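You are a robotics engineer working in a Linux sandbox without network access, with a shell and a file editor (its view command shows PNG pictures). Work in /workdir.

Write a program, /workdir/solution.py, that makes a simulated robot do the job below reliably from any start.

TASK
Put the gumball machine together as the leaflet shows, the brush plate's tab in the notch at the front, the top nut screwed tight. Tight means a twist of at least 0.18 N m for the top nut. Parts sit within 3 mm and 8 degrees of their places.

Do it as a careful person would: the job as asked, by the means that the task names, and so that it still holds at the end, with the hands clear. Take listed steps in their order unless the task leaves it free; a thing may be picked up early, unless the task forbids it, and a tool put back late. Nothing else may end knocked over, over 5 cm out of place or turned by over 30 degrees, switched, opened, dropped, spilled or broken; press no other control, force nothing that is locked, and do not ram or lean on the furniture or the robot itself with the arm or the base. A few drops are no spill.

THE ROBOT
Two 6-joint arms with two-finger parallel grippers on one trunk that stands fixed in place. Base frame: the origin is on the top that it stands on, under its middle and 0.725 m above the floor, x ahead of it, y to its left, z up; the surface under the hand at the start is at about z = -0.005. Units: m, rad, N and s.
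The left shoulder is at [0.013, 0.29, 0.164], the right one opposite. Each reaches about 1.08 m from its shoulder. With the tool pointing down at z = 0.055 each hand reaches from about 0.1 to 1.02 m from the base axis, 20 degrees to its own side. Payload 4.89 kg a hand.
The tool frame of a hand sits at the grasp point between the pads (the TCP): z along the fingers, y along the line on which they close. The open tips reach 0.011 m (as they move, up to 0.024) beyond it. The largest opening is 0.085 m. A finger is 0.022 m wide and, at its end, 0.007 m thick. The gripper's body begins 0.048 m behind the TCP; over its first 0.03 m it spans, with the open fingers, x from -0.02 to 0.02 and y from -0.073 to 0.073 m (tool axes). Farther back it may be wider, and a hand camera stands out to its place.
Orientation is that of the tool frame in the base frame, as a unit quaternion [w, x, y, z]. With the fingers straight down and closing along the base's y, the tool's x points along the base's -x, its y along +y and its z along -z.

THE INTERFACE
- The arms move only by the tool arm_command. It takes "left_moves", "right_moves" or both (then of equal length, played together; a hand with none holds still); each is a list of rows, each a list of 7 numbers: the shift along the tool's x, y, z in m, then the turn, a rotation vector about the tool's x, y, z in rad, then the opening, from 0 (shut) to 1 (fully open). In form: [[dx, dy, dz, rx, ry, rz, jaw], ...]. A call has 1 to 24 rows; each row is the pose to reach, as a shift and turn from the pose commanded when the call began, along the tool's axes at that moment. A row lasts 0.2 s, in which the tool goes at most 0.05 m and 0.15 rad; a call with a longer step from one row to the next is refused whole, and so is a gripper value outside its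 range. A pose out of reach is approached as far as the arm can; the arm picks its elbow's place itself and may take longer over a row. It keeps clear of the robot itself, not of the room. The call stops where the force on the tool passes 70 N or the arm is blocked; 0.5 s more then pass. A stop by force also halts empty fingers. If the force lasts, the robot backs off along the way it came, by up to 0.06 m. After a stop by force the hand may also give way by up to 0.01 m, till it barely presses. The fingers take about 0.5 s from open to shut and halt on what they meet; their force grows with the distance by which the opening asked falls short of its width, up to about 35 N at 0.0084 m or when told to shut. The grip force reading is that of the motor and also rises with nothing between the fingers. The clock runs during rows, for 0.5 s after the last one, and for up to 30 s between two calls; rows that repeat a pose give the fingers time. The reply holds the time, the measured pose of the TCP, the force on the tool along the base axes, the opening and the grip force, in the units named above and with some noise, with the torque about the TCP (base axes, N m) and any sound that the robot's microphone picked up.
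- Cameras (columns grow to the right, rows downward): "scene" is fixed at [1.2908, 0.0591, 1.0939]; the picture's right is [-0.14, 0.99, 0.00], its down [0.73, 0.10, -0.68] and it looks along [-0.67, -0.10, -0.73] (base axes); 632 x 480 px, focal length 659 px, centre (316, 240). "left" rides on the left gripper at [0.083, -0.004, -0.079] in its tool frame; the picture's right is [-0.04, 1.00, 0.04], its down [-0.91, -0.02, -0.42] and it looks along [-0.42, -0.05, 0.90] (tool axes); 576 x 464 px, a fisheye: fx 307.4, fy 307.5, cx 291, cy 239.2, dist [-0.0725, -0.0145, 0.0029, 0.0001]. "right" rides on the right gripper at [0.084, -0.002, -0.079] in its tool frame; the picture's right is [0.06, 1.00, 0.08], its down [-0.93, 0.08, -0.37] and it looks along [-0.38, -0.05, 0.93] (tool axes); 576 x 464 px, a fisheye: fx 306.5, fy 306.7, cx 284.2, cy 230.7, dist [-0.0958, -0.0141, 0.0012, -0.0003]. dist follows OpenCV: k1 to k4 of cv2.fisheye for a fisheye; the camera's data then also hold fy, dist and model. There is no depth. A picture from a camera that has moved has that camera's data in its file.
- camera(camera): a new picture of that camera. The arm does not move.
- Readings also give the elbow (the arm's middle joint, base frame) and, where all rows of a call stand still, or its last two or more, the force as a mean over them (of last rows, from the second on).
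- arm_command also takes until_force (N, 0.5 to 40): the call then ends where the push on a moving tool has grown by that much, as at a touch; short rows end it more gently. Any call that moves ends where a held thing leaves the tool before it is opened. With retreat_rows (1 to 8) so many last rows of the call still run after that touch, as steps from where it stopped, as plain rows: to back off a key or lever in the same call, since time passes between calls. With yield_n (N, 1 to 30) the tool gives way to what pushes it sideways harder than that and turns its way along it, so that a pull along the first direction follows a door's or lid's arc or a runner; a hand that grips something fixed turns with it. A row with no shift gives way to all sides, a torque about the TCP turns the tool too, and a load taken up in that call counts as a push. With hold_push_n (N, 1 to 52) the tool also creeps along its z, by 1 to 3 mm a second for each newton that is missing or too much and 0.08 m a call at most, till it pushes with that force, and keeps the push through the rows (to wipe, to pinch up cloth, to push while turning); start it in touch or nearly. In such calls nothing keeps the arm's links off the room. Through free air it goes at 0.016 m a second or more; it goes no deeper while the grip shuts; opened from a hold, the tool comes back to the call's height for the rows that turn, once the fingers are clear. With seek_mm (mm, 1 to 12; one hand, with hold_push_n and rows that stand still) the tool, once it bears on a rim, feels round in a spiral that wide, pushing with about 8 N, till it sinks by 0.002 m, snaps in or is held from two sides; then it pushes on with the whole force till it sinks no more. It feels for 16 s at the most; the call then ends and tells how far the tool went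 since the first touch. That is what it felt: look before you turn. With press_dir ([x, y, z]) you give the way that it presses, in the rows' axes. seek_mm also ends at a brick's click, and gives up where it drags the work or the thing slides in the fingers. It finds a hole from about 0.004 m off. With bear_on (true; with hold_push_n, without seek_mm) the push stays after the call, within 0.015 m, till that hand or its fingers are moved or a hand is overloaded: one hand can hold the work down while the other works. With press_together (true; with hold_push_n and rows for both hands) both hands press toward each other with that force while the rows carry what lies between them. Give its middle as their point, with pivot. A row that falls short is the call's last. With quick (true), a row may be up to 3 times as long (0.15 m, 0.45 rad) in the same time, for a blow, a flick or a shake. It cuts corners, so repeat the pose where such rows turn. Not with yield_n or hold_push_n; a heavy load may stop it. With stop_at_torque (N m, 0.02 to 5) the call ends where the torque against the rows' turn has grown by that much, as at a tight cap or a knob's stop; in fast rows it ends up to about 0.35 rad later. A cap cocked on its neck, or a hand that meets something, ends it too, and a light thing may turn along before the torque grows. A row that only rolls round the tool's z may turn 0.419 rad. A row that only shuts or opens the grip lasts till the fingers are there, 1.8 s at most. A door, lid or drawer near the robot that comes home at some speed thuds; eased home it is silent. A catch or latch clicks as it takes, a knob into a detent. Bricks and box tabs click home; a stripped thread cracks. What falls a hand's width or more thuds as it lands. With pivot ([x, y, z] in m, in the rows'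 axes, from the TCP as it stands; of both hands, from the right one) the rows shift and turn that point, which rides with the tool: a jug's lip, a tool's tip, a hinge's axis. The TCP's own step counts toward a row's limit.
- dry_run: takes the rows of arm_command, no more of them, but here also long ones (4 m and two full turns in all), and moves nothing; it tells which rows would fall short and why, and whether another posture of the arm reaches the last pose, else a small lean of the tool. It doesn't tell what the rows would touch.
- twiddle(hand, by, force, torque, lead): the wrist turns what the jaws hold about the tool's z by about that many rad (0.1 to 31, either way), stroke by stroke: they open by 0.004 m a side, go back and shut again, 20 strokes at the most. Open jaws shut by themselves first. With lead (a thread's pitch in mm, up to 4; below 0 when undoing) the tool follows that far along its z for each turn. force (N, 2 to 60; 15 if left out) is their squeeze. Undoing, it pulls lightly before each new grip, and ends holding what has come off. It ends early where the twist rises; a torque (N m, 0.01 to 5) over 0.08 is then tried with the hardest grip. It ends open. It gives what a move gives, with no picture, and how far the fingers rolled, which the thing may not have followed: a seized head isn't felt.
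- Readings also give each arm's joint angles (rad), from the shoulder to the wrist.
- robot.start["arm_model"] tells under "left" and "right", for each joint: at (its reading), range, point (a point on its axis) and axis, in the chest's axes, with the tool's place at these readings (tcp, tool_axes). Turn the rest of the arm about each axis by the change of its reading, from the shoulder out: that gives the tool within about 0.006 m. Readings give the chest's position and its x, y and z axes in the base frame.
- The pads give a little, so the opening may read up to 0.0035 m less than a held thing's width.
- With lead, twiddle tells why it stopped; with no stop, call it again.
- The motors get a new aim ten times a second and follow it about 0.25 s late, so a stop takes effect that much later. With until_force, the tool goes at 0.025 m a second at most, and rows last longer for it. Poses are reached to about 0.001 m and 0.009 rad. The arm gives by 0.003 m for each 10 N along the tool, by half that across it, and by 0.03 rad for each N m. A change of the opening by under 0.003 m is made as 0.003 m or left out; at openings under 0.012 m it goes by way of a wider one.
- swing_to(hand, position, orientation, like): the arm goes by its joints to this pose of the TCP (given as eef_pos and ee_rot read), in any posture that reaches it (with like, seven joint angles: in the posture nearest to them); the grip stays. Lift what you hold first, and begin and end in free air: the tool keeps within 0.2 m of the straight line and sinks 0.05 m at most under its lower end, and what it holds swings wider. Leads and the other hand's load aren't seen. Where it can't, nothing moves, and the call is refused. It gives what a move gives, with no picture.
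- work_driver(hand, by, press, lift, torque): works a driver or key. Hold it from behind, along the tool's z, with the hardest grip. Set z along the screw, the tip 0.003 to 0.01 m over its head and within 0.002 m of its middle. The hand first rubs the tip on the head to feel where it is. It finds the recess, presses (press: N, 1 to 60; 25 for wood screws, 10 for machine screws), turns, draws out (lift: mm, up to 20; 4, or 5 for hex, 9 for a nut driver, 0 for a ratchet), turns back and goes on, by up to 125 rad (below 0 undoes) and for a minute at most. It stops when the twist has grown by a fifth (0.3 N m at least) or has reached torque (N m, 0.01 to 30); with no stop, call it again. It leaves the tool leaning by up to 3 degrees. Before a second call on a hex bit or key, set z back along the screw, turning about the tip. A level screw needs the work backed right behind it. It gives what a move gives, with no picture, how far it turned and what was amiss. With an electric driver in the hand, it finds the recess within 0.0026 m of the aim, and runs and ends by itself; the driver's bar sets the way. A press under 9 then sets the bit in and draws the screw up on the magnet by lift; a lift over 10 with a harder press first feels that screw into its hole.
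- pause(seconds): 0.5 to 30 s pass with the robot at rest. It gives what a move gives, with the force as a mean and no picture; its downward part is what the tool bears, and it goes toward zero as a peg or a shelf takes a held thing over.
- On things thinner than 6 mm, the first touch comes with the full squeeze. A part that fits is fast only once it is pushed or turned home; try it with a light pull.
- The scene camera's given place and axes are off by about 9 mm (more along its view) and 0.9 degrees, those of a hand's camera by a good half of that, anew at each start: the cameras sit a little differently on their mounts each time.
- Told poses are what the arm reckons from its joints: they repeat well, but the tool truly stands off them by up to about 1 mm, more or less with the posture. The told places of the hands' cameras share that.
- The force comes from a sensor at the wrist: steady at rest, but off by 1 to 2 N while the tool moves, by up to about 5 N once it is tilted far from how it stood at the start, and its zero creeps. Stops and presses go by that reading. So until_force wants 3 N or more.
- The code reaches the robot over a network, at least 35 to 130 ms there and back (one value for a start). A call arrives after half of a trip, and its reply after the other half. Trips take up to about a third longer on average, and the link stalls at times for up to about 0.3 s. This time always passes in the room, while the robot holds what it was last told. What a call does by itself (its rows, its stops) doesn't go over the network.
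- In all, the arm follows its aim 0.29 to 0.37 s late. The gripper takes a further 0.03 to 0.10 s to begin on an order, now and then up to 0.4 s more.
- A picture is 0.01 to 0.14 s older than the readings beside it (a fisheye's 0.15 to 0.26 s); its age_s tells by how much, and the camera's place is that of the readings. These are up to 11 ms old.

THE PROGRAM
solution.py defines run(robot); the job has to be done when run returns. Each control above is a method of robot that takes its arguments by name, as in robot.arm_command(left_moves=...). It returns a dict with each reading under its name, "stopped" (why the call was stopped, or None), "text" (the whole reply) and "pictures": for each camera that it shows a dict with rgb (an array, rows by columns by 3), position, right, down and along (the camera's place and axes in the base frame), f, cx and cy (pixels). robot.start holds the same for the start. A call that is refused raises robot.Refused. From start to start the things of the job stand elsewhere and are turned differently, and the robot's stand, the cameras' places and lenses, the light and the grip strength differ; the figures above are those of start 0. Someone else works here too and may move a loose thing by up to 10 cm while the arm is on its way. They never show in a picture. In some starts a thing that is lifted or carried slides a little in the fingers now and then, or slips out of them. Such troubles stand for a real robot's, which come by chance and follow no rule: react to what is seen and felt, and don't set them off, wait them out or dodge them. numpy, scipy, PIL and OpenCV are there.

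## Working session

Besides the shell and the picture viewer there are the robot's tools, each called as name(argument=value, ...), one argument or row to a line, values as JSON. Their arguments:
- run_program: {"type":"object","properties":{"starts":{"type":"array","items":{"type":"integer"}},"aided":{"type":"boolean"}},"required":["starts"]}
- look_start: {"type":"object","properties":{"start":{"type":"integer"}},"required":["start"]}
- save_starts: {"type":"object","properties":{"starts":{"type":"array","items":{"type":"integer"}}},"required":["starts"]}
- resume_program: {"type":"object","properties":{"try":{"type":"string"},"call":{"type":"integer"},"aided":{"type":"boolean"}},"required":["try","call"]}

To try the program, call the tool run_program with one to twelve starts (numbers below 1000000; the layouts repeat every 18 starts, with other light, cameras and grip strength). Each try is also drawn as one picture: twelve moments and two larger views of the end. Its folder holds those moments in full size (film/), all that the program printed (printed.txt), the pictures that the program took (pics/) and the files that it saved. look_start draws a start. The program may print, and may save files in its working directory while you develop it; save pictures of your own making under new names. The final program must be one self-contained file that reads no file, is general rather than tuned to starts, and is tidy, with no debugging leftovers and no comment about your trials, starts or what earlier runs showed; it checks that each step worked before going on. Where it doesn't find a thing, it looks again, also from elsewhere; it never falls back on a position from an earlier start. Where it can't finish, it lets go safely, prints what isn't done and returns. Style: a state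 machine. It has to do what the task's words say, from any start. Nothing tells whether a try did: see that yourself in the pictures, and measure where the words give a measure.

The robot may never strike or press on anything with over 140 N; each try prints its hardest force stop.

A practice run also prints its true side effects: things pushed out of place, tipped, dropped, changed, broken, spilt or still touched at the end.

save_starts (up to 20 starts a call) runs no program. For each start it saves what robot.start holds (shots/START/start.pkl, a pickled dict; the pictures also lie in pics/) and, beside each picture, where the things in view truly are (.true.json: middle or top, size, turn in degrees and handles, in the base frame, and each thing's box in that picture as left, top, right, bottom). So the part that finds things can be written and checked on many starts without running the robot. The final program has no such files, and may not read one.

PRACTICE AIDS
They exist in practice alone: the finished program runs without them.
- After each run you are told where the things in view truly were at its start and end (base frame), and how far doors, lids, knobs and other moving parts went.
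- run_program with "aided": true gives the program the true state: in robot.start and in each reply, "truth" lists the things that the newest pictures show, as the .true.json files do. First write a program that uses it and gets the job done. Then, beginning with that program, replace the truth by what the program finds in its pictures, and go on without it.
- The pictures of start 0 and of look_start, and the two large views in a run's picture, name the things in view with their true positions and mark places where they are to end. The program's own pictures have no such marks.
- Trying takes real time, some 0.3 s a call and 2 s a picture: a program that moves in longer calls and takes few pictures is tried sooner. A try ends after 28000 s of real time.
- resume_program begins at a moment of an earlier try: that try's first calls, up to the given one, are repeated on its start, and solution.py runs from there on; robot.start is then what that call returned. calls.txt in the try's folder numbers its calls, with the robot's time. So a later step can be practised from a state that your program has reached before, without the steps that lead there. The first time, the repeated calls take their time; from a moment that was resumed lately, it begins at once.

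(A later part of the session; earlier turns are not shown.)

```bash
cd /workdir && ls && wc -l src/* && cat dev/build.sh && cat dev/brief.sh && cat dev/wrap.py
```

```text
dev
pics
runs
shots
solution.py
src
start0
   103 src/a_head.py
   287 src/b_plan.py
   130 src/c_hand.py
   287 src/d_view.py
   304 src/e_parts.py
   158 src/f_find.py
   260 src/g_bench.py
   170 src/h_grips.py
   459 src/i_job.py
  2158 total
#!/bin/bash
# usage: build.sh "python statements" [extra file]
cd /workdir; cat src/*.py dev/wrap.py $2 > solution.py; echo "$1" >> solution.py; python -c "import ast;ast.parse(open('solution.py').read())"
#!/bin/bash
# troubles of runs
for d in /workdir/runs/$1*; do echo "== $d"; grep -n -E '^[A-Z_]+:|^the |^not |SLID|  ! |Traceback|Error' $d/printed.txt | cut -c1-150 | head -${2:-25}; done


# ---- development wrapper ----
import pickle,time,os,sys,glob,traceback
np.set_printoptions(precision=4,suppress=True,linewidth=200)
class Dv: calls=0;robot=None;pics=0;job=None;stop=None;resume=None;scene=()
def _ids(): return {**{'P'+k:v for k,v in globals().items() if isinstance(v,Part)},**{'S%d'%i:s for i,s in enumerate(STEPS)},**{'T'+s.name:s for s in State},**{'C'+k:v for k,v in globals().items() if isinstance(v,type) and v.__module__==Part.__module__},'robot':Dv.robot}
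def dump(o,f):
    I={id(v):k for k,v in _ids().items() if v is not None}
    class P(pickle.Pickler):
        def persistent_id(s,x): return I.get(id(x))
    with open(f,'wb') as h: P(h).dump(o)
def undump(f):
    I=_ids()
    class U(pickle.Unpickler):
        def persistent_load(s,k): return I[k]
    return U(open(f,'rb')).load()
Lens.__getstate__=lambda s:{**{k:v for k,v in vars(s).items() if k!='all_rays'},'_shape':s.all_rays.shape}
def _set(s,d): h,w,_=d.pop('_shape');vars(s).update(d);s.all_rays=s.rays(np.stack(np.meshgrid(np.arange(w),np.arange(h)),-1))
Lens.__setstate__=_set
View.__getstate__=lambda s:{k:v for k,v in vars(s).items() if k in('rgb','lens','told','balls','solids')}
def _setv(s,d): vars(s).update(d);s.smooth=cv2.GaussianBlur(s.rgb.astype(np.float32),(0,0),0.8);s.clear=s.unblocked()
View.__setstate__=_setv
def note(tag,*a):
    if a and isinstance(a[0],Thing):
        t,w=a[:2];R=a[2][:3,:3] if len(a)>2 else np.eye(3)
        print('   ',tag,t.part.name,'pic',Dv.pics-1,'agree %.2f seen %.2f'%(t.agreement,t.seen),'shift',((t.position-w.position)@R*1e3).round(2),'turn',(rotation_vector(t.pose[:3,:3]@w.pose[:3,:3].T)@R/DEG).round(2),'at',t.position)
    else: print('   ',tag,*a)
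_call=Link.call
def call(s,control,**k):
    Dv.calls+=1;r=_call(s,control,**k)
    with open('replies.txt','a') as f: f.write(f'--- {Dv.calls} {control} { {a:b for a,b in k.items() if "moves" not in a} }\n{r.get("text")}\n')
    for l in r.get('text','').split('\n'):
        if re_sound(l): print('    !',Dv.calls,l)
    return r
def re_sound(l): return any(w in l for w in('sound','heard','click','thud','crack','left the','slip'))
Link.call=call
_look=Bench.look
def look(s,hand,close=False):
    v=_look(s,hand,close);j=Dv.job
    dump(dict(view=v,side=hand.side,tool=hand.pose(),state=j.state.name,things=s.things,built=s.built,held=hand.load,grip=j.grip and {k:v for k,v in vars(j.grip).items() if k!='hand'},scale=s.scale,table=s.table,call=Dv.calls,readings={k:v for k,v in s.link.readings.items() if k not in('pictures','arm_model')}),'pic%03d.pkl'%Dv.pics);Dv.pics+=1
    return v
Bench.look=look
_act=Job.act
def act(s):
    n=len(s.bench.built)
    rd=s.bench.link.readings;s.bench.link.readings={k:v for k,v in rd.items() if k!='pictures'}
    dump((s,Dv.calls,Dv.pics),'state%d.pkl'%Dv.calls) if not os.path.exists('state%d.pkl'%Dv.calls) else None
    print('[call %d t %.0f real %.0f] %d %s'%(Dv.calls,rd['time'],time.time()-Dv.t0,n,s.state.name),flush=True)
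    if Dv.stop and (n,s.state.name)==Dv.stop and Dv.acted: return State.DONE
    Dv.acted=True
    r=_act(s)
    if s.state is State.CHOOSE and s.grip: print('    grip',s.grip.hand.side,s.grip.hold,s.grip.side,'yaws %.0f %.0f room %.0f'%(s.grip.pick_yaw/DEG,s.grip.place_yaw/DEG,s.grip.room*1e3),'' if s.spot is None else s.spot[:2,3])
    return r
Job.act=act
def run(robot):
    Dv.robot=robot;Dv.t0=time.time();Dv.acted=False
    if Dv.resume:
        Dv.job,Dv.calls,Dv.pics=undump(glob.glob('/workdir/runs/%s*/state%d.pkl'%Dv.resume)[0]);Dv.job.bench.link.readings=robot.start
    else: Dv.job=Job(robot)
    try: (probe if 'probe' in globals() else Job.run)(Dv.job)
    except Exception: traceback.print_exc(file=sys.stdout)
def tru(j,*names):
    r=j.bench.link.call('camera',camera='scene')
    print('    TRUE',[(t['name'],t['centre'],t['foot_top_z'],t['yaw']) for t in r.get('truth',[]) if any(n in t['name'] for n in names)])

NM={'lid':'gumball machine lid','base':'gumball machine base'}
def vs_truth(t):
    T=[x for x in (getattr(Dv,'truth',None) or []) if x['name']==NM.get(t.part.name,t.part.name)]
    if not T: return ''
    c=apply(t.sized,np.array([{'brush plate':16.5,'base':6.3}.get(t.part.name,0),0,t.part.height/2])*MM)
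    return 'true-est %s'%((np.array(T[0]['centre'])-c)*1e3).round(0)+(' yaw %.0f'%(wrap((360/t.part.period)*((T[0]['yaw']-90)*DEG-yaw_of(t.pose)))*t.part.period/360/DEG) if t.part.period else '')
_call2=Link.call
def call2(s,control,**k):
    r=_call2(s,control,**k)
    if control=='camera': Dv.truth=r.get('truth')
    if control=='twiddle': print('    twiddle',k['torque'],r['fingers rolled'],r['stopped'])
    return r
Link.call=call2
_fit=Thing.fitted
def fitted(s,*a,**k):
    r=_fit(s,*a,**k);who=sys._getframe(1).f_code.co_name
    if who in('approach','grasp','aim','inspect','find_on_machine','check_base'): print('    fit %s pic %d agree %.2f seen %.2f shift'%(s.part.name,Dv.pics-1,r.agreement,r.seen),((r.position-s.position)*1e3).round(1),'yaw %.1f'%(wrap(yaw_of(r.pose)-yaw_of(s.pose))/DEG),vs_truth(r))
    if who=='free_fit': Dv.free=max(getattr(Dv,'free',0),r.agreement)
    return r
Thing.fitted=fitted
_ch=Job.check_hold
def check_hold(s):
    w=s.hand.load;Dv.free=0
    try: return _ch(s)
    finally:
        t=s.hand.load;p=s.step.low+5;d=(t.point(p)-w.point(p))*1e3;a=rotation_vector(t.pose[:3,:3]@w.pose[:3,:3].T)/DEG
        print('    %s pic %d agree %.2f free %.2f slide'%('SLID' if length(d)>1.5 or length(a)>2 else 'hold',Dv.pics-1,t.agreement,Dv.free),d.round(1),'turn',a.round(1),vs_truth(s.hand.carried()))
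Job.check_hold=check_hold
_feel=Hand.feel
def feel(s,shift,force):
    f=s.read('force');r=_feel(s,shift,force);j=Dv.job
    if j.state.name!='GRASP' or r: print('    feel',r,'h %.1f'%(j.height() if s.load else (apply(s.pose(),(-PAD_HALF_WIDTH,0,PAD_TIP))[2]-j.bench.table)/j.metres(1)),'df',(s.read('force')-f).round(1))
    return r
Hand.feel=feel

_follow=Hand.follow
def follow(s,path,*a):
    if s.load and sys._getframe(1).f_code.co_name!='look_past': print('    route',np.array(path)[:,:4].round(2).tolist() if a else 'planner')
    return _follow(s,path,*a)
Hand.follow=follow
_find=Bench.find
def find(s,part,views,*a,**k):
    r=_find(s,part,views,*a,**k)
    if Dv.job and Dv.job.state.name!='SURVEY': t=s.things.get(part);print('    find',part.name,'pic',Dv.pics-1,r and ('%.2f'%t.agreement,t.part.lying,t.middle,t.pose[:3,2],vs_truth(t)))
    return r
Bench.find=find
import builtins
def print(*a,**k):
    builtins.print(*a,**k)
    e=sys.exc_info()[1]
    if e is not None and not isinstance(e,Trouble): traceback.print_exc(file=sys.stdout)
```

```bash
cd /workdir && cat src/i_job.py
```

```text
# ---------------------------------------------------------------------------------------------
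# The job
# ---------------------------------------------------------------------------------------------

class State(Enum):
    SURVEY = auto()     # find the base, the parts and the leaflets
    CHOOSE = auto()     # choose a hand and a grip for the next part
    APPROACH = auto()   # go over the part and look at it again
    GRASP = auto()
    STAND_UP = auto()   # turn a globe upright that lay on its side
    SET_DOWN = auto()   # put it on the table, to take it anew
    CARRY = auto()      # bring it over the rod
    AIM = auto()        # look at the machine and at the part in the hand
    LOWER = auto()      # feel the way down to its seat
    RELEASE = auto()
    PRESS = auto()      # push the gasket home
    SCREW = auto()      # start the nut on its thread
    TIGHTEN = auto()
    INSPECT = auto()    # see that the part sits in its place
    NEXT = auto()       # go on to the next part
    RETRY = auto()      # lift the part off the machine, to aim anew
    RECOVER = auto()    # get the hand free after a step that failed
    SEEK = auto()       # find a part that was lost
    FINISH = auto()
    DONE = auto()


TOUCH = 4               # N; a touch that the force sensor tells from its noise
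MOST_SETBACKS = 7       # for each part
THREAD_PITCH = 1.0      # mm


def twist_reached(stopped, asked):
    """The torque that a twiddle came to, by why it stopped."""
    told = re.search(r"at about ([0-9.]+) N m", stopped)
    return float(told[1]) if told else asked * ("torque asked" in stopped)


class Job:
    """Each state is the method of that name; it returns the next state, or raises Trouble."""

    def __init__(self, robot):
        self.bench = Bench(robot)
        self.state, self.setbacks = State.SURVEY, 0
        self.grip, self.failed = None, []   # the grip in use; those that came to nothing on this part
        self.spot = None                    # where the part is to be set down; None: it goes on the machine
        self.way_back = None                # the spot and the yaw at which it was taken off the table
        self.lost_at = None
        self.fit_error = np.eye(4)          # of a free fit to the part in the hand

    def run(self):
        while self.state is not State.DONE:
            self.state = self.act()

    def act(self):
        try:
            return getattr(self, self.state.name.lower())()
        except (Trouble, ArithmeticError, LookupError, ValueError, cv2.error) as trouble:
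            print(f"{self.state.name}: {trouble}")
            self.setbacks += 1
            if self.setbacks > MOST_SETBACKS + 2 or self.grip is None:
                return State.FINISH
            self.failed.append(self.grip)
            return State.RETRY if self.state in (State.LOWER, State.SCREW) and self.setbacks % 2 else State.RECOVER

    @property
    def step(self):
        return STEPS[len(self.bench.built)]

    @property
    def part(self):
        return self.step.part

    @property
    def hand(self):
        return self.grip.hand

    @property
    def base(self):
        return self.bench.things[BASE]

    def look(self):
        return self.bench.look(self.hand, close=True)

    def metres(self, size):
        return size * self.bench.scale * MM

    def height(self):
        """Where the held part's foot is on the machine."""
        return (self.hand.carried().position[2] - self.base.position[2]) / self.metres(1)

    def over_part(self, height):
        grip, middle = self.grip, self.bench.things[self.part].middle
        foot = middle + self.metres(self.part.middle_height) * tool_axes(grip.pick_yaw, grip.tip)[:, 2]
        return grip.stance(foot + height * grip.way_out, grip.pick_yaw, self.bench.scale, grip.tip)

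    def holding_at(self, height):
        """The tool's pose that holds the part upright over its goal, with its foot at this height."""
        goal, held = self.base.pose if self.spot is None else self.spot, self.hand.load.pose
        tool = frame(axes=tool_axes(self.grip.place_yaw, self.grip.lean))
        tool = turned(tool, tilt_of(tool @ held) * unit(np.cross((tool @ held)[:3, 2], UP)), np.zeros(3))
        if self.part.period:
            likenesses = 360 / self.part.period
            tool = turned(tool, wrap(likenesses * (yaw_of(goal) - yaw_of(tool @ held))) / likenesses * UP, np.zeros(3))
        return shifted(tool, goal[:3, 3] + self.metres(height) * UP - (tool @ held)[:3, 3])

    def rise(self, **options):
        """Go straight up: off the table, or off the machine till all is over its rod; whether it was stopped."""
        hand = self.hand
        lowest = hand.carried().position if hand.load else apply(hand.pose(), (-PAD_HALF_WIDTH, 0, PAD_TIP))
        at_machine = length((lowest - self.base.position)[:2]) < 0.08
        way = self.bench.table + (self.metres(OVER_ROD) if at_machine else LOW if hand.load else 0.15) - lowest[2]
        return way > 0.002 and hand.move(shifted(hand.pose(), way * UP), rest=1, **options)

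    # The part in the hand

    def free_fit(self, thing, view, pinch):
        """The held part, fitted with all the freedom that it has between the pads."""
        ahead, across, along = self.hand.pose()[:3, :3].T
        turns = [0.05 * across, 0.02 * np.cross(across, UP), 0.1 * bool(self.part.period) * UP]
        for reach in (0.005, 0):
            thing = thing.fitted([view], may_move([0.005 * ahead, 0.0001 * across, 0.005 * along], turns), reach, pinch)
        return thing

    def pinch(self):
        """The point at which the pads hold the part."""
        aside = self.grip.side * self.metres(self.step.aside) * self.hand.pose()[:3, 1]
        return self.hand.carried().point(self.step.low + 5) + aside

    def best_turned(self, thing, view):
        spins = np.arange(-21, 22, 3) * DEG if self.part.period else [0]
        return max((replace(thing, pose=thing.pose @ upright((0, 0, 0), spin)) for spin in spins),
                   key=lambda guess: guess.promise([view], 0.001))

    def check_hold(self):
        """See whether the part has slid in the fingers; the view that was taken for it."""
        hand, view, pinch = self.hand, self.look(), self.pinch()
        was, across = hand.carried(), hand.pose()[:3, 1]
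        guesses = [replace(was, pose=shifted(turned(was.pose, sag * DEG * across, pinch), -slide * UP))
                   for slide in (0, 0.005, 0.011) for sag in (0, -8, 8)]
        slid = max((self.free_fit(self.best_turned(guess, view), view, pinch) for guess in guesses),
                   key=lambda thing: thing.agreement - 0.5 * tilt_of(inverse(was.pose) @ thing.pose))
        # One view tells the depth poorly, and the tilt of a flat part too: these change only on clear evidence.
        turns = [0.05 * bool(self.part.period) * UP]
        if self.part in (SLEEVE, GLOBE):
            turns = [0.01 * across, 0.01 * np.cross(across, UP)]
        freedom = may_move([0.0003 * across, 0.001 * np.cross(across, UP)], turns)
        thing = self.best_turned(was, view).fitted([view], freedom, 0.001, pinch)
        if slid.agreement > max(0.45, thing.agreement + 0.2):
            thing = replace(slid, pose=slid.pose @ self.fit_error).fitted([view], freedom, 0.001, pinch)
        elif thing.agreement < (0.2 if self.part is GLOBE else 0.35):
            raise Trouble(f"the {self.part.name} does not show in the fingers")
        hand.load = replace(thing, pose=inverse(hand.pose()) @ thing.pose)
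        return view

    # From the table to the machine

    def survey(self):
        self.bench.survey()
        return State.CHOOSE

    def choose(self):
        plan = plan_righting if self.bench.things[self.part].part.lying else plan_carry
        self.grip, self.spot = plan(self.bench, self.step, self.failed)
        return State.APPROACH

    def approach(self):
        bench, hand, part = self.bench, self.hand, self.part
        goal = self.base.point(OVER_ROD) if self.spot is None else self.spot[:3, 3]
        bench.make_way(hand, [self.over_part(HOVER), self.over_part(0),
                              self.grip.stance(goal, self.grip.place_yaw, bench.scale)])
        hand.opening = MAX_OPENING
        if bench.on_machine(bench.things[part].position):
            bench.travel(hand, self.over_part((self.base.point(OVER_ROD) - bench.things[part].position)[2]))
            return State.GRASP
        for height in (HOVER, 0.035):
            bench.travel(hand, self.over_part(height), [part])
            view, was = self.look(), bench.things[part]
            thing = was.fitted([view], on_the_level(was.part), 0.007)
            if thing.agreement < (0.3 if self.grip.tip else 0.45) or length(thing.middle - was.middle) > 0.008:
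                print(f"the {part.name} is not where it was")
                bench.track_down(part, [view], np.append(was.middle[:2], bench.table))
                return State.CHOOSE
            if self.grip.tip:
                break
            bench.things[part] = thing
        return State.GRASP

    def grasp(self):
        bench, hand, part, width = self.bench, self.hand, self.part, self.metres(self.step.width)
        hand.grip(width + 0.016)
        goal = hand.arm.pose(self.over_part(0))
        hand.move(shifted(goal, 0.025 * self.grip.way_out))
        if hand.feel(goal[:3, 3] - hand.pose()[:3, 3], TOUCH):
            if length((hand.pose() - goal)[:3, 3]) > 0.003:
                raise Trouble(f"the fingers met something on their way to the {part.name}")
            hand.move(shifted(hand.pose(), 0.002 * self.grip.way_out))
        if not -0.0035 < hand.grip(0) - width < 0.003 or hand.shut():
            raise Trouble(f"the fingers did not close on the {part.name}")
        thing = bench.things.pop(part)
        hand.load = replace(thing, pose=inverse(hand.pose()) @ thing.pose)
        if self.grip.tip:
            return State.STAND_UP
        view = self.look()
        thing = thing.fitted([view], on_the_level(part), 0.005)
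        hand.load = replace(thing, pose=inverse(hand.pose()) @ thing.pose)
        self.fit_error = inverse(self.free_fit(thing, view, self.pinch()).pose) @ thing.pose
        if not bench.on_machine(thing.position):
            self.way_back = thing.pose, self.grip.pick_yaw
        hand.move(shifted(hand.pose(), 0.015 * UP), 0.04)
        self.rise()
        self.check_hold()
        return State.CARRY if self.spot is None else State.SET_DOWN

    def stand_up(self):
        hand, turn = self.hand, -self.grip.tip * self.hand.pose()[:3, 1]
        self.grip.tip, self.way_back = 0.0, (self.spot, self.grip.place_yaw)
        middle = hand.carried().middle
        foot = frame(middle - self.metres(GLOBE.middle_height) * UP)
        hand.load = Thing(GLOBE, inverse(turned(hand.pose(), turn, middle)) @ foot, self.bench.scale)
        hand.move(shifted(hand.pose(), LOW * UP), 0.05)
        hand.play([turned(hand.pose(), share * turn, hand.carried().middle) for share in np.linspace(0, 1, 24)])
        return State.SET_DOWN

    def let_go(self):
        self.hand.load = None
        self.hand.move(shifted(self.hand.pose(), 0.0005 * UP))
        self.hand.grip(self.metres(self.step.width) + 0.012)

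    def set_down(self):
        self.bench.carry(self.hand, self.holding_at(LOW / self.metres(1)), 0)
        with contextlib.suppress(Trouble):
            self.check_hold()
        self.hand.move(self.holding_at(30), rest=1)
        if not self.hand.feel(-self.metres(55) * UP, TOUCH):
            raise Trouble(f"the {self.part.name} met no table")
        thing = self.hand.carried()
        self.lost_at = np.append(thing.position[:2], self.bench.table)
        self.bench.things[self.part] = replace(thing, pose=upright(self.lost_at, yaw_of(thing.pose)))
        self.let_go()
        self.rise()
        return State.SEEK if self.setbacks else State.CHOOSE

    def carry(self):
        self.bench.carry(self.hand, self.holding_at(OVER_ROD), self.metres(BASE.radius + self.part.radius + 30))
        return State.AIM

    # Onto the machine

    def seated(self, step):
        """A step's part as it is to sit on the machine."""
        return Thing(step.part, shifted(self.base.pose, self.metres(step.seat) * UP), self.bench.scale)

    def look_past(self, view, guide):
        """Two views of the guide past the held part, with the hand turned as it is for this view."""
        bench, hand, above = self.bench, self.hand, self.hand.pose()
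        shifts = np.concatenate([reach * heading(all_round(18)) for reach in (0.03, 0.06, 0.09, 0.12)])
        stances = np.array([hand.arm.stance_of(shifted(above, shift)) for shift in shifts])
        room = bench.space(hand).clearance(np.linspace(hand.stance(), stances, 6))
        view = view.without(hand.carried().solids())
        sight = [replace(guide, pose=shifted(guide.pose, -shift)).outline(view)[3] for shift in shifts]
        sight = np.where(room.min(0) > min(0.004, room[0, 0] - 0.001), sight, 0)
        worth = np.outer(sight, sight) * np.clip(length(shifts - shifts[:, None]), 0.01, 0.15)
        views = []
        for chosen in np.unravel_index(np.argmax(worth), worth.shape) if worth.any() else ():
            hand.follow([hand.stance(), stances[chosen]])
            views.append(self.look().without(hand.carried().solids()))
        return views

    def aim(self):
        guide = self.seated(STEPS[PARTS.index(LID)]) if LID in self.bench.built else self.base
        view = self.check_hold()
        self.rise()
        seen = guide.fitted(self.look_past(view, guide), on_the_level(guide.part, 0.001), 0.006)
        if seen.seen and seen.agreement < 0.4:
            raise Trouble("the machine is not where it was")
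        self.base.pose = seen.pose @ inverse(guide.pose) @ self.base.pose
        self.base.pose[2, 3] = self.bench.table
        self.hand.move(self.holding_at(OVER_ROD), rest=1)
        self.check_hold()
        return State.LOWER

    def taps(self):
        """Poses just above the place where the part has met something, from which it may go past that."""
        pose, axis, poses = shifted(self.hand.pose(), 0.002 * UP), self.hand.carried().position, []
        for ring in (1, 2):
            if self.part is PLATE:
                poses += [turned(pose, sense * ring * 2 * DEG * UP, axis) for sense in (1, -1)]
            poses += [shifted(pose, 0.0008 * ring * out) for out in heading(all_round(5 * ring))]
        return [pose] + poses

    def lower(self):
        hand, step = self.hand, self.step
        while self.height() > step.entry + 9:
            if hand.move(self.holding_at(max(self.height() - 100, step.entry + 6)), 0.025, until_force=6):
                raise Trouble(f"the {self.part.name} met something above its guide")
        self.check_hold()
        line = self.holding_at(step.entry + 4)
        hand.move(line, rest=1)
        deepest, taps = np.inf, []
        while True:
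            way = (line - hand.pose())[:3, 3] * (1, 1, 0) - self.metres(min(self.height() - step.stop + 6, 45)) * UP
            touched = hand.feel(way, step.push)
            if self.height() < step.stop - 4.5:
                raise Trouble(f"the {self.part.name} met nothing at its seat")
            if touched and self.height() < step.stop + (2.5 if self.part is NUT else 4):
                return State.SCREW if self.part is NUT else State.RELEASE
            if touched:
                if self.height() < deepest - 2:
                    deepest, taps = self.height(), self.taps()
                if len(taps) < 13 and self.height() < step.stop + step.slack:
                    return State.RELEASE
                if not taps:
                    raise Trouble(f"the {self.part.name} does not go down to its seat")
                line = taps.pop(0)
                hand.move(line, rest=1)

    def release(self):
        self.let_go()
        self.rise()
        return State.PRESS if self.part is GASKET else State.INSPECT

    def press(self):
        """Walk the gasket down the collar with the shut fingers, on two opposite sides by turns."""
        hand, stances = plan_press(self.bench)
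        self.grip.hand, poses, tops = hand, [hand.arm.pose(stance) for stance in stances], [OVER_COLLAR, 98]
        hand.grip(0)
        self.bench.make_way(hand, [raised(stances[0], 0.16), *stances[::5]])
        self.bench.travel(hand, raised(stances[0], 0.16))
        hand.move(poses[0], rest=1)
        for force in range(14, 41, 3):
            hand.feel(self.metres(tops[-1] - 4 - force / 3 - OVER_COLLAR) * UP, force)
            tops.append(OVER_COLLAR + (hand.pose()[2, 3] - poses[0][2, 3]) / self.metres(1))
            hand.move(poses[0])
            if max(tops[-3:]) < self.step.seat + 10.5:
                self.rise()
                return State.INSPECT
            hand.play(poses + poses[-1:])
            poses.reverse()
        raise Trouble("the gasket does not go home")

    def screw(self):
        hand, axis, stroke = self.hand, self.hand.carried().position, 2.5
        for angle in (max(stroke - 2.9 - hand.stance()[TURN], 0.3), -stroke):
            hand.play([turned(hand.pose(), share * angle * UP, axis) for share in np.linspace(0.05, 1, 20)],
                      hold_push_n=4)
        before = self.height()
        hand.feel(0.006 * UP, 7)
        if self.height() > before + 1.5:
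            raise Trouble("the top nut did not catch its thread")
        self.let_go()
        return State.TIGHTEN

    def tighten(self):
        hand, rolled, tight = self.hand, 0.0, 0
        if length((hand.pose()[:3, 3] - self.base.position)[:2]) > 0.005 or abs(hand.stance()[LEAN]) > 0.1:
            above = self.grip.stance(self.base.point(OVER_ROD + 15), self.grip.place_yaw, self.bench.scale)
            self.bench.make_way(hand, [above])
            self.bench.travel(hand, above)
        for torque in (0.28, 0.28, 0.28, 0.28, 0.25, 0.22, 0.22):
            foot = max(self.step.stop - THREAD_PITCH * rolled / (2 * np.pi), self.step.seat)
            yaw = azimuth(hand.pose()[:3, 1]) - np.pi / 2
            hand.move(frame(self.base.point(foot + 7) + PAD_TIP * UP, tool_axes(yaw, 0)))
            reply = self.bench.link.call("twiddle", hand=hand.side, by=15, torque=torque, lead=THREAD_PITCH)
            hand.opening = float(hand.read("width"))
            rolled += reply["fingers rolled"]
            tight = tight + 1 if twist_reached(reply["stopped"] or "", torque) > 0.21 else 0
            if tight == 2:
                hand.move(shifted(hand.pose(), 0.04 * UP))
                return State.INSPECT
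        raise Trouble("the top nut does not come tight")

    def sits(self, thing):
        """Whether a part was seen to be in its place."""
        error, likenesses = inverse(self.seated(self.step).pose) @ thing.pose, 360 / (self.part.period or 1)
        return (thing.agreement > 0.35 and length(error[:3, 3]) < 0.003 and tilt_of(error) < 5 * DEG
                and abs(wrap(likenesses * yaw_of(error))) < likenesses * 6 * DEG)

    def inspect(self):
        self.hand.grip(MAX_OPENING)
        seen = self.seated(self.step).fitted([self.look()], on_the_level(self.part), 0.003)
        if not self.sits(seen):
            raise Trouble(f"the {self.part.name} does not show in its place")
        return State.NEXT

    def next(self):
        self.bench.things.pop(self.part, None)
        self.bench.built.append(self.part)
        self.setbacks, self.failed = 0, []
        return State.CHOOSE if len(self.bench.built) < len(STEPS) else State.FINISH

    # When a step has failed

    def retry(self):
        if not self.hand.load or self.hand.shut() or self.rise(until_force=10):
            return State.RECOVER
        return State.AIM

    def recover(self):
        hand = self.hand
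        if hand.load and not hand.shut() and not self.rise(until_force=10):
            self.spot, yaw = self.way_back
            self.grip = replace(self.grip, place_yaw=yaw)
            return State.SET_DOWN
        last_seen = hand.carried() if hand.load else self.bench.things.get(self.part, self.base)
        self.lost_at = np.append(last_seen.middle[:2], self.bench.table)
        if hand.opening < MAX_OPENING:
            self.let_go()
            hand.move(shifted(hand.pose(), 0.03 * self.grip.way_out))
            self.rise()
            hand.grip(MAX_OPENING)
        return State.SEEK

    def find_on_machine(self, views):
        """The part as it lies on its seat, or has stuck above that."""
        seated, step = self.seated(self.step), self.step
        heights = np.arange(0, {GASKET: 25, GLOBE: 18}.get(self.part, 8), 3.5)
        guesses = [replace(seated, pose=seated.pose @ upright(self.metres(height) * UP, yaw * DEG))
                   for height in heights for yaw in np.arange(0, step.part.period or 1, 6)]
        thing = max(guesses, key=lambda guess: guess.promise(views, 0.002))
        turns = 0.05 * np.diag([self.part is not NUT] * 2 + [bool(self.part.period)])
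        for reach in (0.01 if step.aside else 0.002, 0):
            thing = thing.fitted(views, may_move(0.005 * np.eye(3), turns), reach)
        return thing

    def seek(self):
        if self.setbacks > MOST_SETBACKS:
            return State.FINISH
        bench, part = self.bench, self.part
        views = bench.check_base(self.step.seat + part.middle_height)
        if not bench.find(part, views) and length(self.lost_at - self.base.position) < 0.2:
            thing = self.find_on_machine(views)
            if thing.agreement > 0.45:
                offset = apply(inverse(self.base.sized), thing.position) / MM
                if part in (GASKET, NUT) and length(offset[:2]) < 4 and offset[2] < self.step.stop + 1.5:
                    bench.things.pop(part, None)
                    return State.PRESS if part is GASKET else State.TIGHTEN
                bench.things[part] = thing
                return State.NEXT if self.sits(thing) else State.CHOOSE
        bench.track_down(part, views, self.lost_at)
        return State.CHOOSE

    def finish(self):
        for hand in self.bench.hands:
            with contextlib.suppress(Trouble):
                if hand.load:
                    hand.feel((self.bench.table - 0.005 - hand.carried().position[2]) * UP, TOUCH)
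                    self.let_go()
                    self.rise()
                self.bench.draw_in(hand)
        missing = [part.name for part in PARTS if part not in self.bench.built]
        print("not fitted: " + ", ".join(missing) if missing else "the gumball machine is put together")
        return State.DONE


def run(robot):
    Job(robot).run()
```

```bash
cd /workdir && cat src/a_head.py src/h_grips.py src/c_hand.py
```

```text
"""Put the gumball machine together: wheel, brush plate, sleeve, gasket, globe, lid, top nut.

The job is a state machine (class Job, at the end of the file). Below it lie, in this order:
geometry, arm kinematics and path planning, the hands, pictures, the parts' outlines and
their fit to pictures, and the search for things on the table. Units are m, rad, N and s.
"""
import contextlib
import copy
import itertools
import re
from dataclasses import dataclass, field, replace
from enum import Enum, auto
from functools import cached_property

import cv2
import numpy as np
from scipy import ndimage, optimize
from scipy.spatial.transform import Rotation


class Trouble(Exception):
    """A step did not work; the state machine decides how to go on."""


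# ---------------------------------------------------------------------------------------------
# Geometry
# ---------------------------------------------------------------------------------------------

MM = 0.001
DEG = np.pi / 180
UP = np.array([0.0, 0.0, 1.0])
QUARTER_TURN = np.array([[0, 1], [-1, 0]])


def frame(position=(0, 0, 0), axes=np.eye(3)):
    """A 4 x 4 pose."""
    pose = np.eye(4)
    pose[:3, :3], pose[:3, 3] = axes, position
    return pose


def rotation(vector):
    return cv2.Rodrigues(np.asarray(vector, float))[0]


def rotation_vector(axes):
    return Rotation.from_matrix(axes).as_rotvec()


def inverse(pose):
    return frame(-pose[:3, :3].T @ pose[:3, 3], pose[:3, :3].T)


def apply(pose, points):
    return np.asarray(points) @ pose[:3, :3].T + pose[:3, 3]


def shifted(pose, shift):
    return frame(shift) @ pose


def turned(pose, vector, about):
    """The pose turned by a rotation vector about a point, both in the base frame."""
    axes = rotation(vector)
    return frame(about - axes @ about, axes) @ pose


def upright(position, yaw=0.0):
    return frame(position, rotation(yaw * UP))


def yaw_of(pose):
    return np.arctan2(pose[1, 0], pose[0, 0])


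def tilt_of(pose):
    return np.arccos(np.clip(pose[2, 2], -1, 1))


def heading(angle):
    """Level unit vectors with these azimuths."""
    return np.stack([np.cos(angle), np.sin(angle), np.zeros_like(angle, float)], -1)


def azimuth(vector):
    return np.arctan2(vector[..., 1], vector[..., 0])


def wrap(angle):
    return (angle + np.pi) % (2 * np.pi) - np.pi


def length(vectors):
    return np.linalg.norm(vectors, axis=-1)


def unit(vectors):
    return vectors / (length(vectors)[..., None] + 1e-12)


def all_round(count):
    return np.arange(count) * 2 * np.pi / count



# ---------------------------------------------------------------------------------------------
# How each part is held, and where it goes (mm at scale 1)
# ---------------------------------------------------------------------------------------------

@dataclass
class Step:
    part: Part
    holds: tuple        # each a lean of the hand (degrees) and how far the pads' lower corner passes the axis
    width: float        # of what the pads close on
    aside: float        # of the grip from the part's axis: rings are taken by their wall
    low: float          # height of the pads' lower corner on the part
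    entry: float        # height on the machine at which the part's foot meets its guide
    stop: float         # height down to which the hand can bring it
    seat: float         # height at which it ends
    push: float = 4     # N, with which it is slid down its guide
    slack: float = 0    # so far above its stop it is safe in its guide, and may be let go
    flats: int = 0      # how many there are round the place of the grip; between them the part rolls


FROM_ABOVE = (0, -11)
TABLE_HOLDS = ((15, -8), FROM_ABOVE, (27, -5), (36, -2), (48, 0))
RIGHTING_HOLDS = ((42, -1), (58, 5), (28, -5))
ROD_TOP, OVER_ROD, COLLAR_RADIUS, COLLAR_TOP, OVER_COLLAR = 227, 252, 45.1, 93.5, 107
STEPS = [
    Step(WHEEL, ((56, 6), (50, 0)), 14, 0, 12.3, ROD_TOP, 70.3, 70.3, push=7, slack=12),
    Step(PLATE, ((56, 5), (50, 0)), 24, 0, 5.5, ROD_TOP, 82, 82, slack=5, flats=12),
    Step(SLEEVE, ((31, -3), (45, 6)), 14.3, 0, 54, ROD_TOP, 98, 98, push=7, slack=14),
    Step(GASKET, ((56, 2), (42, 0), (34, -2)), 8.2, 50.3, 2, COLLAR_TOP, 91, 70.5),
    Step(GLOBE, ((42, -1), FROM_ABOVE), 4, 48.3, 102.5, COLLAR_TOP, 77.7, 77.7, slack=11),
    Step(LID, ((50, 4), (35, -1), FROM_ABOVE), 23.8, 0, 20, ROD_TOP, 186, 186, push=7),
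    Step(NUT, (FROM_ABOVE,), 24, 0, 4, ROD_TOP, 222, 216.7)]


@dataclass
class Grip:
    """A way to carry a step's part.

    side tells on which side of a ring's axis the hand is; tip is how far the part leans where it is picked up.
    """
    hand: Hand
    step: Step
    hold: tuple
    side: int
    pick_yaw: float = 0.0
    place_yaw: float = 0.0
    tip: float = 0.0
    room: float = 0.0

    @property
    def lean(self):
        return self.hold[0] * DEG

    @property
    def way_out(self):
        return unit(0.7 * UP - tool_axes(self.pick_yaw, self.tip)[:, 2])

    def stance(self, foot, yaw, scale, tip=0.0):
        """The stances that hold the part with its foot there; foot, yaw and tip broadcast."""
        sense, step = -1 if self.lean < 0 else 1, self.step
        corner = (-sense * PAD_HALF_WIDTH, -self.side * step.aside * scale * MM, pad_tip(step.width * scale * MM))
        place = foot + tool_axes(yaw, tip) @ (sense * self.hold[1] * MM, 0, -step.low * scale * MM)
        return self.hand.arm.stance(place - tool_axes(yaw, self.lean + tip) @ corner, yaw, self.lean + tip)

    def clearance(self, bench, close_to, stances):
        space = bench.space(self.hand, close_to, other=False)
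        space.in_tool = self.hand.shape(self.step.width * MM + 0.014)
        return space.clearance(stances).min(0)


def room_at(bench, grip, foot, yaws):
    """For each yaw, the least clearance of a grip at a place of the part's foot and over it; and those stances."""
    close_to, above = [grip.step.part], foot + HOVER * UP
    if bench.on_machine(foot):
        close_to, above = close_to + [BASE], bench.things[BASE].point(OVER_ROD + 15)
    stances = grip.stance(np.array([foot, above])[:, None], yaws, bench.scale)
    return grip.clearance(bench, close_to, stances), stances


def best_grip(bench, step, source, spot=None, failed=()):
    """The best grip with which one hand takes the part from a pose to its seat, or to a spot on the table."""
    yaws, target, holds = yaw_of(source) + all_round(48), spot, TABLE_HOLDS
    if spot is None:
        target, holds = shifted(bench.things[BASE].pose, step.stop * bench.scale * MM * UP), step.holds
    turns = all_round(48)
    if step.part.period:
        turns = yaw_of(target) - yaw_of(source) + np.arange(0, 360, step.part.period) * DEG
    best, best_worth = None, -np.inf
    for hand, hold, side in itertools.product(bench.hands, holds, (1, -1) if step.aside else (0,)):
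        grip = Grip(hand, step, hold, side)
        pick_room, picks = room_at(bench, grip, source[:3, 3], yaws)
        place_room, places = room_at(bench, grip, target[:3, 3], yaws + turns[0])
        ends = (np.arange(48)[:, None] + np.rint((turns - turns[0]) / (yaws[1] - yaws[0])).astype(int)) % 48
        room = np.minimum(pick_room[:, None], place_room[ends])
        pick_turn, place_turn = picks[0, :, TURN, None], places[0, ends, TURN]
        worth = (np.minimum(room, 0.035) + 4 * np.minimum(room, 0.01) + 0.1 * np.minimum(place_room[ends], 0.06)
                 - (0.012 if spot is None else 0.001) * holds.index(hold)
                 - 0.001 * (3 * np.abs(pick_turn - place_turn) + 0.5 * pick_turn ** 2 + place_turn ** 2)
                 - 0.025 * np.abs(np.sin(step.flats * all_round(48)[:, None] / 2))
                 - 0.03 * np.maximum(1 - hand.arm.joints(places[1])[0][ends, 2], 0) - 1.0 * (room < 0.001)
                 - 0.015 * sum(np.exp(-4 * wrap(yaws[:, None] - old.pick_yaw) ** 2)
                               + np.exp(-4 * wrap(yaws[:, None] + turns - old.place_yaw) ** 2)
                               for old in failed if old.hand is hand))
        pick, turn = np.unravel_index(np.argmax(worth), worth.shape)
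        if room[pick, turn] >= 0.001 and worth[pick, turn] > best_worth:
            best = replace(grip, pick_yaw=yaws[pick], place_yaw=yaws[pick] + turns[turn], room=room[pick, turn])
            best_worth = worth[pick, turn]
    return best


def plan_carry(bench, step, failed):
    """A grip unlike those that failed, and the spot where the part is first set down for a better grip (or None)."""
    source = bench.things[step.part].pose
    direct = best_grip(bench, step, source, failed=failed)
    plans = [(direct.room + 0.003, direct, None)] if direct else []
    if not direct or direct.room < 0.007:
        in_place = best_grip(bench, step, source, source)
        turns = {0: [0], 120: [0, 40, -40], 360: [0, 70, -70, 140, -140]}[step.part.period] if in_place else []
        for place, turn in itertools.product(itertools.islice(bench.free_spots(step.part), 24), turns):
            spot = upright(place, yaw_of(source) + turn * DEG)
            second = best_grip(bench, step, spot)
            first = second and second.room > 0.001 + 0.009 * bool(direct) and best_grip(bench, step, source, spot, failed)
            if first:
                plans.append((min(first.room, second.room - 0.006), first, spot))
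                if plans[-1][0] > min(0.01, in_place.room - 0.002):
                    break
    if not plans:
        raise Trouble(f"no hand can take the {step.part.name} to the machine")
    return max(plans, key=lambda plan: plan[0])[1:]


def plan_righting(bench, step, failed):
    """A grip on either neck of a globe that lies on its side, and a spot on which that grip can stand it up."""
    globe, half, plans = bench.things[GLOBE], GLOBE.middle_height * bench.scale * MM, []
    spots = np.array([*itertools.islice(bench.free_spots(GLOBE), 12), (*globe.middle[:2], bench.table)])
    for hand, (lean, past), sense, side, end in itertools.product(bench.hands, RIGHTING_HOLDS, *[(1, -1)] * 3):
        axis = end * globe.pose[:3, 2]
        yaw = azimuth(-sense * axis)
        grip = Grip(hand, step, (sense * lean, past), side, yaw, yaw, -sense * np.arccos(axis[2]))
        tips = grip.tip * np.array([1, 1, *np.linspace(1, 0, 7)])
        middles = globe.middle + np.array([HOVER * grip.way_out, 0 * UP] + [LOW * UP] * 7)
        turning = grip.stance(middles + half * tool_axes(yaw, tips)[..., 2], yaw, bench.scale, tips)
        room = np.minimum(grip.clearance(bench, [GLOBE], turning),
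                          grip.clearance(bench, [GLOBE], grip.stance(spots[None], yaw, bench.scale)))
        worth = (np.minimum(room, 0.02) - 0.0005 * np.arange(len(spots)) - 0.0003 * abs(lean - 42)
                 - 0.001 * np.abs(turning[:, TURN]).max()
                 - 0.01 * sum((old.hand, old.hold, old.side) == (hand, grip.hold, side) for old in failed))
        plans += [(worth[at], grip, upright(spots[at])) for at in np.flatnonzero(room > 0)]
    if not plans:
        raise Trouble("no hand can stand the globe up")
    return max(plans, key=lambda plan: plan[0])[1:]


def plan_press(bench):
    """A hand, and the stances that take its shut fingers half way round the collar, just above it."""
    base, lean, way = bench.things[BASE], -14 * DEG, np.linspace(-1, 1, 24)
    sides, plans = all_round(24)[:, None] + way * np.pi / 2, []
    for hand, skew in itertools.product(bench.hands, np.array([0, 20, 40]) * DEG):
        yaws, gaps = sides - skew * way, 0.0025 + 0.007 * np.abs(np.sin(skew * way))[:, None]
        tips = base.point(OVER_COLLAR) - (COLLAR_RADIUS * bench.scale * MM + gaps) * heading(sides)
        arcs = hand.arm.stance(tips - tool_axes(yaws, lean) @ (-PAD_HALF_WIDTH, 0, PAD_TIP), yaws, lean)
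        space = bench.space(hand, [BASE], other=False)
        space.in_tool = hand.shape(0)
        room = space.clearance([raised(arcs, rise) for rise in (-0.033, 0.16)]).min((0, 2))
        plans += [(min(room[at], 0.025) - 0.01 * skew - 0.004 * length((arc[0] - hand.stance()) * STANCE_METRES),
                   hand, arc) for at in np.flatnonzero(room > 0) for arc in (arcs[at], arcs[at, ::-1])]
    if not plans:
        raise Trouble("no room to press the gasket")
    return max(plans, key=lambda plan: plan[0])[1:]

# ---------------------------------------------------------------------------------------------
# The hands
# ---------------------------------------------------------------------------------------------

class Link:
    """The way to the robot; it keeps the newest readings."""

    def __init__(self, robot):
        self.robot, self.readings = robot, robot.start

    def call(self, control, **arguments):
        try:
            reply = getattr(self.robot, control)(**arguments)
        except self.robot.Refused as refusal:
            raise Trouble(f"{control} was refused: {refusal}") from refusal
        if "left_eef_pos" in reply:
            self.readings = reply
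        return reply


class Hand:
    """One arm with its gripper and camera; load is the thing that it holds, in the tool frame."""

    ROWS_PER_CALL = 24

    def __init__(self, link, side):
        self.link, self.side = link, side
        self.arm = Kinematics(side, link.readings)
        self.opening = MAX_OPENING
        self.load = None
        self.mount = inverse(self.pose()) @ told_pose(link.readings["pictures"][side])
        self.lens = Lens(link.readings["pictures"][side])

    def read(self, name):
        return np.array(self.link.readings[f"{self.side}_{name}"], float)

    def pose(self):
        return frame(self.read("eef_pos"), Rotation.from_quat(np.roll(self.read("ee_rot"), -1)).as_matrix())

    def joints(self):
        return np.delete(self.read("joint angles"), 2)

    def stance(self):
        return min((self.arm.stance_of(self.pose(), backward) for backward in (False, True)),
                   key=lambda stance: abs(wrap(self.arm.mirror * stance[SWING] - self.joints()[0])))

    def shut(self):
        return self.read("width") < 0.0015

    def carried(self):
        """The load in the base frame."""
        return replace(self.load, pose=self.pose() @ self.load.pose)

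    def shape(self, opening=None):
        return hand_balls(self.read("width") if opening is None else opening, self.mount[:3, 3])

    def load_shape(self):
        return self.load.balls() if self.load else np.zeros((0, 4))

    def balls(self):
        """Balls (x, y, z, radius) that cover the arm with its foot and its load."""
        centres, radii = self.arm.balls(self.stance()[None], np.concatenate([self.shape(), self.load_shape()]))
        foot = [(*self.arm.shoulder[:2], 0.1, 0.07), (*self.arm.shoulder[:2], 0.03, 0.09)]
        return np.concatenate([foot, np.column_stack([centres[0], radii])])

    def rows(self, poses):
        steps = [inverse(self.pose()) @ pose for pose in poses]
        return [[*map(float, step[:3, 3]), *map(float, rotation_vector(step[:3, :3])),
                 float(self.opening / MAX_OPENING)] for step in steps]

    def play(self, poses, **options):
        """Go through the poses, one to a row; whether a stop that the options ask for ended it early."""
        for batch in np.array_split(np.array(poses), -(-len(poses) // self.ROWS_PER_CALL)):
            stopped = self.link.call("arm_command", **{f"{self.side}_moves": self.rows(batch)}, **options)["stopped"]
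            if self.load and self.shut():
                raise Trouble(f"the {self.load.part.name} slipped out of the fingers")
            if stopped and not options:
                raise Trouble(stopped)
            if stopped:
                return True
            if length(self.pose()[:3, 3] - batch[-1][:3, 3]) > 0.012 and "hold_push_n" not in options:
                raise Trouble(f"the {self.side} arm fell short")
        return False

    def move(self, goal, speed=0.1, rest=0, **options):
        """Go to a pose in a straight line, and rest there for so many rows."""
        start = self.pose()
        shift, turn = goal[:3, 3] - start[:3, 3], rotation_vector(goal[:3, :3] @ start[:3, :3].T)
        count = int(max(length(shift) / (0.2 * speed), length(turn) / 0.1)) + 1
        poses = [frame(start[:3, 3] + share * shift, rotation(share * turn) @ start[:3, :3])
                 for share in np.arange(1, count + 1) / count]
        return self.play(poses + [goal] * rest, **options)

    def feel(self, shift, force):
        """Move slowly by the shift; whether a push of that force ended the move early."""
        speed = max(0.012, length(shift) / 4.6)
        return self.move(shifted(self.pose(), shift), speed, until_force=force)

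    def stances_for(self, places):
        """The stances that bring the load's foot to these places (x, y, z, the hand's yaw and lean)."""
        yaws, leans = places[:, 3], places[:, 4]
        return self.arm.stance(places[:, :3] - tool_axes(yaws, leans) @ self.load.position, yaws, leans)

    def follow(self, path, to_stances=np.asarray):
        """Go along a path, slowing to a rest at each corner."""
        poses, speed = [], 0.13 if self.load else 0.2
        for first, second in itertools.pairwise(path):
            stances = to_stances(np.linspace(first, second, 21))
            tcp, axes = self.arm.tool(stances)
            turns = rotation_vector(axes[1:] @ axes[:-1].transpose(0, 2, 1))
            count = int(20 * max(length(np.diff(tcp, axis=0)).max() / (0.2 * speed),
                                 length(turns).max() / (0.65 * speed),
                                 np.abs(np.diff(stances[:, SWING])).max() / (0.5 * speed))) + 1
            shares = np.cumsum([0.5] + [1] * (count - 1) + [0.35, 0.15, 0]) / count
            poses += map(self.arm.pose, to_stances(first + np.outer(shares, second - first)))
        self.play(poses + poses[-1:])

    def swing_to(self, stance):
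        pose = self.arm.pose(stance)
        self.link.call("swing_to", hand=self.side, position=pose[:3, 3].tolist(),
                       orientation=np.roll(Rotation.from_matrix(pose[:3, :3]).as_quat(), 1).tolist(),
                       like=np.insert(self.arm.joints(stance[None])[0][0], 2, 0).tolist())

    def grip(self, opening):
        """Ask for an opening; the opening that the fingers reach."""
        self.opening = float(np.clip(opening, 0, MAX_OPENING))
        self.play([self.pose()] * 2)
        return float(self.read("width"))
```

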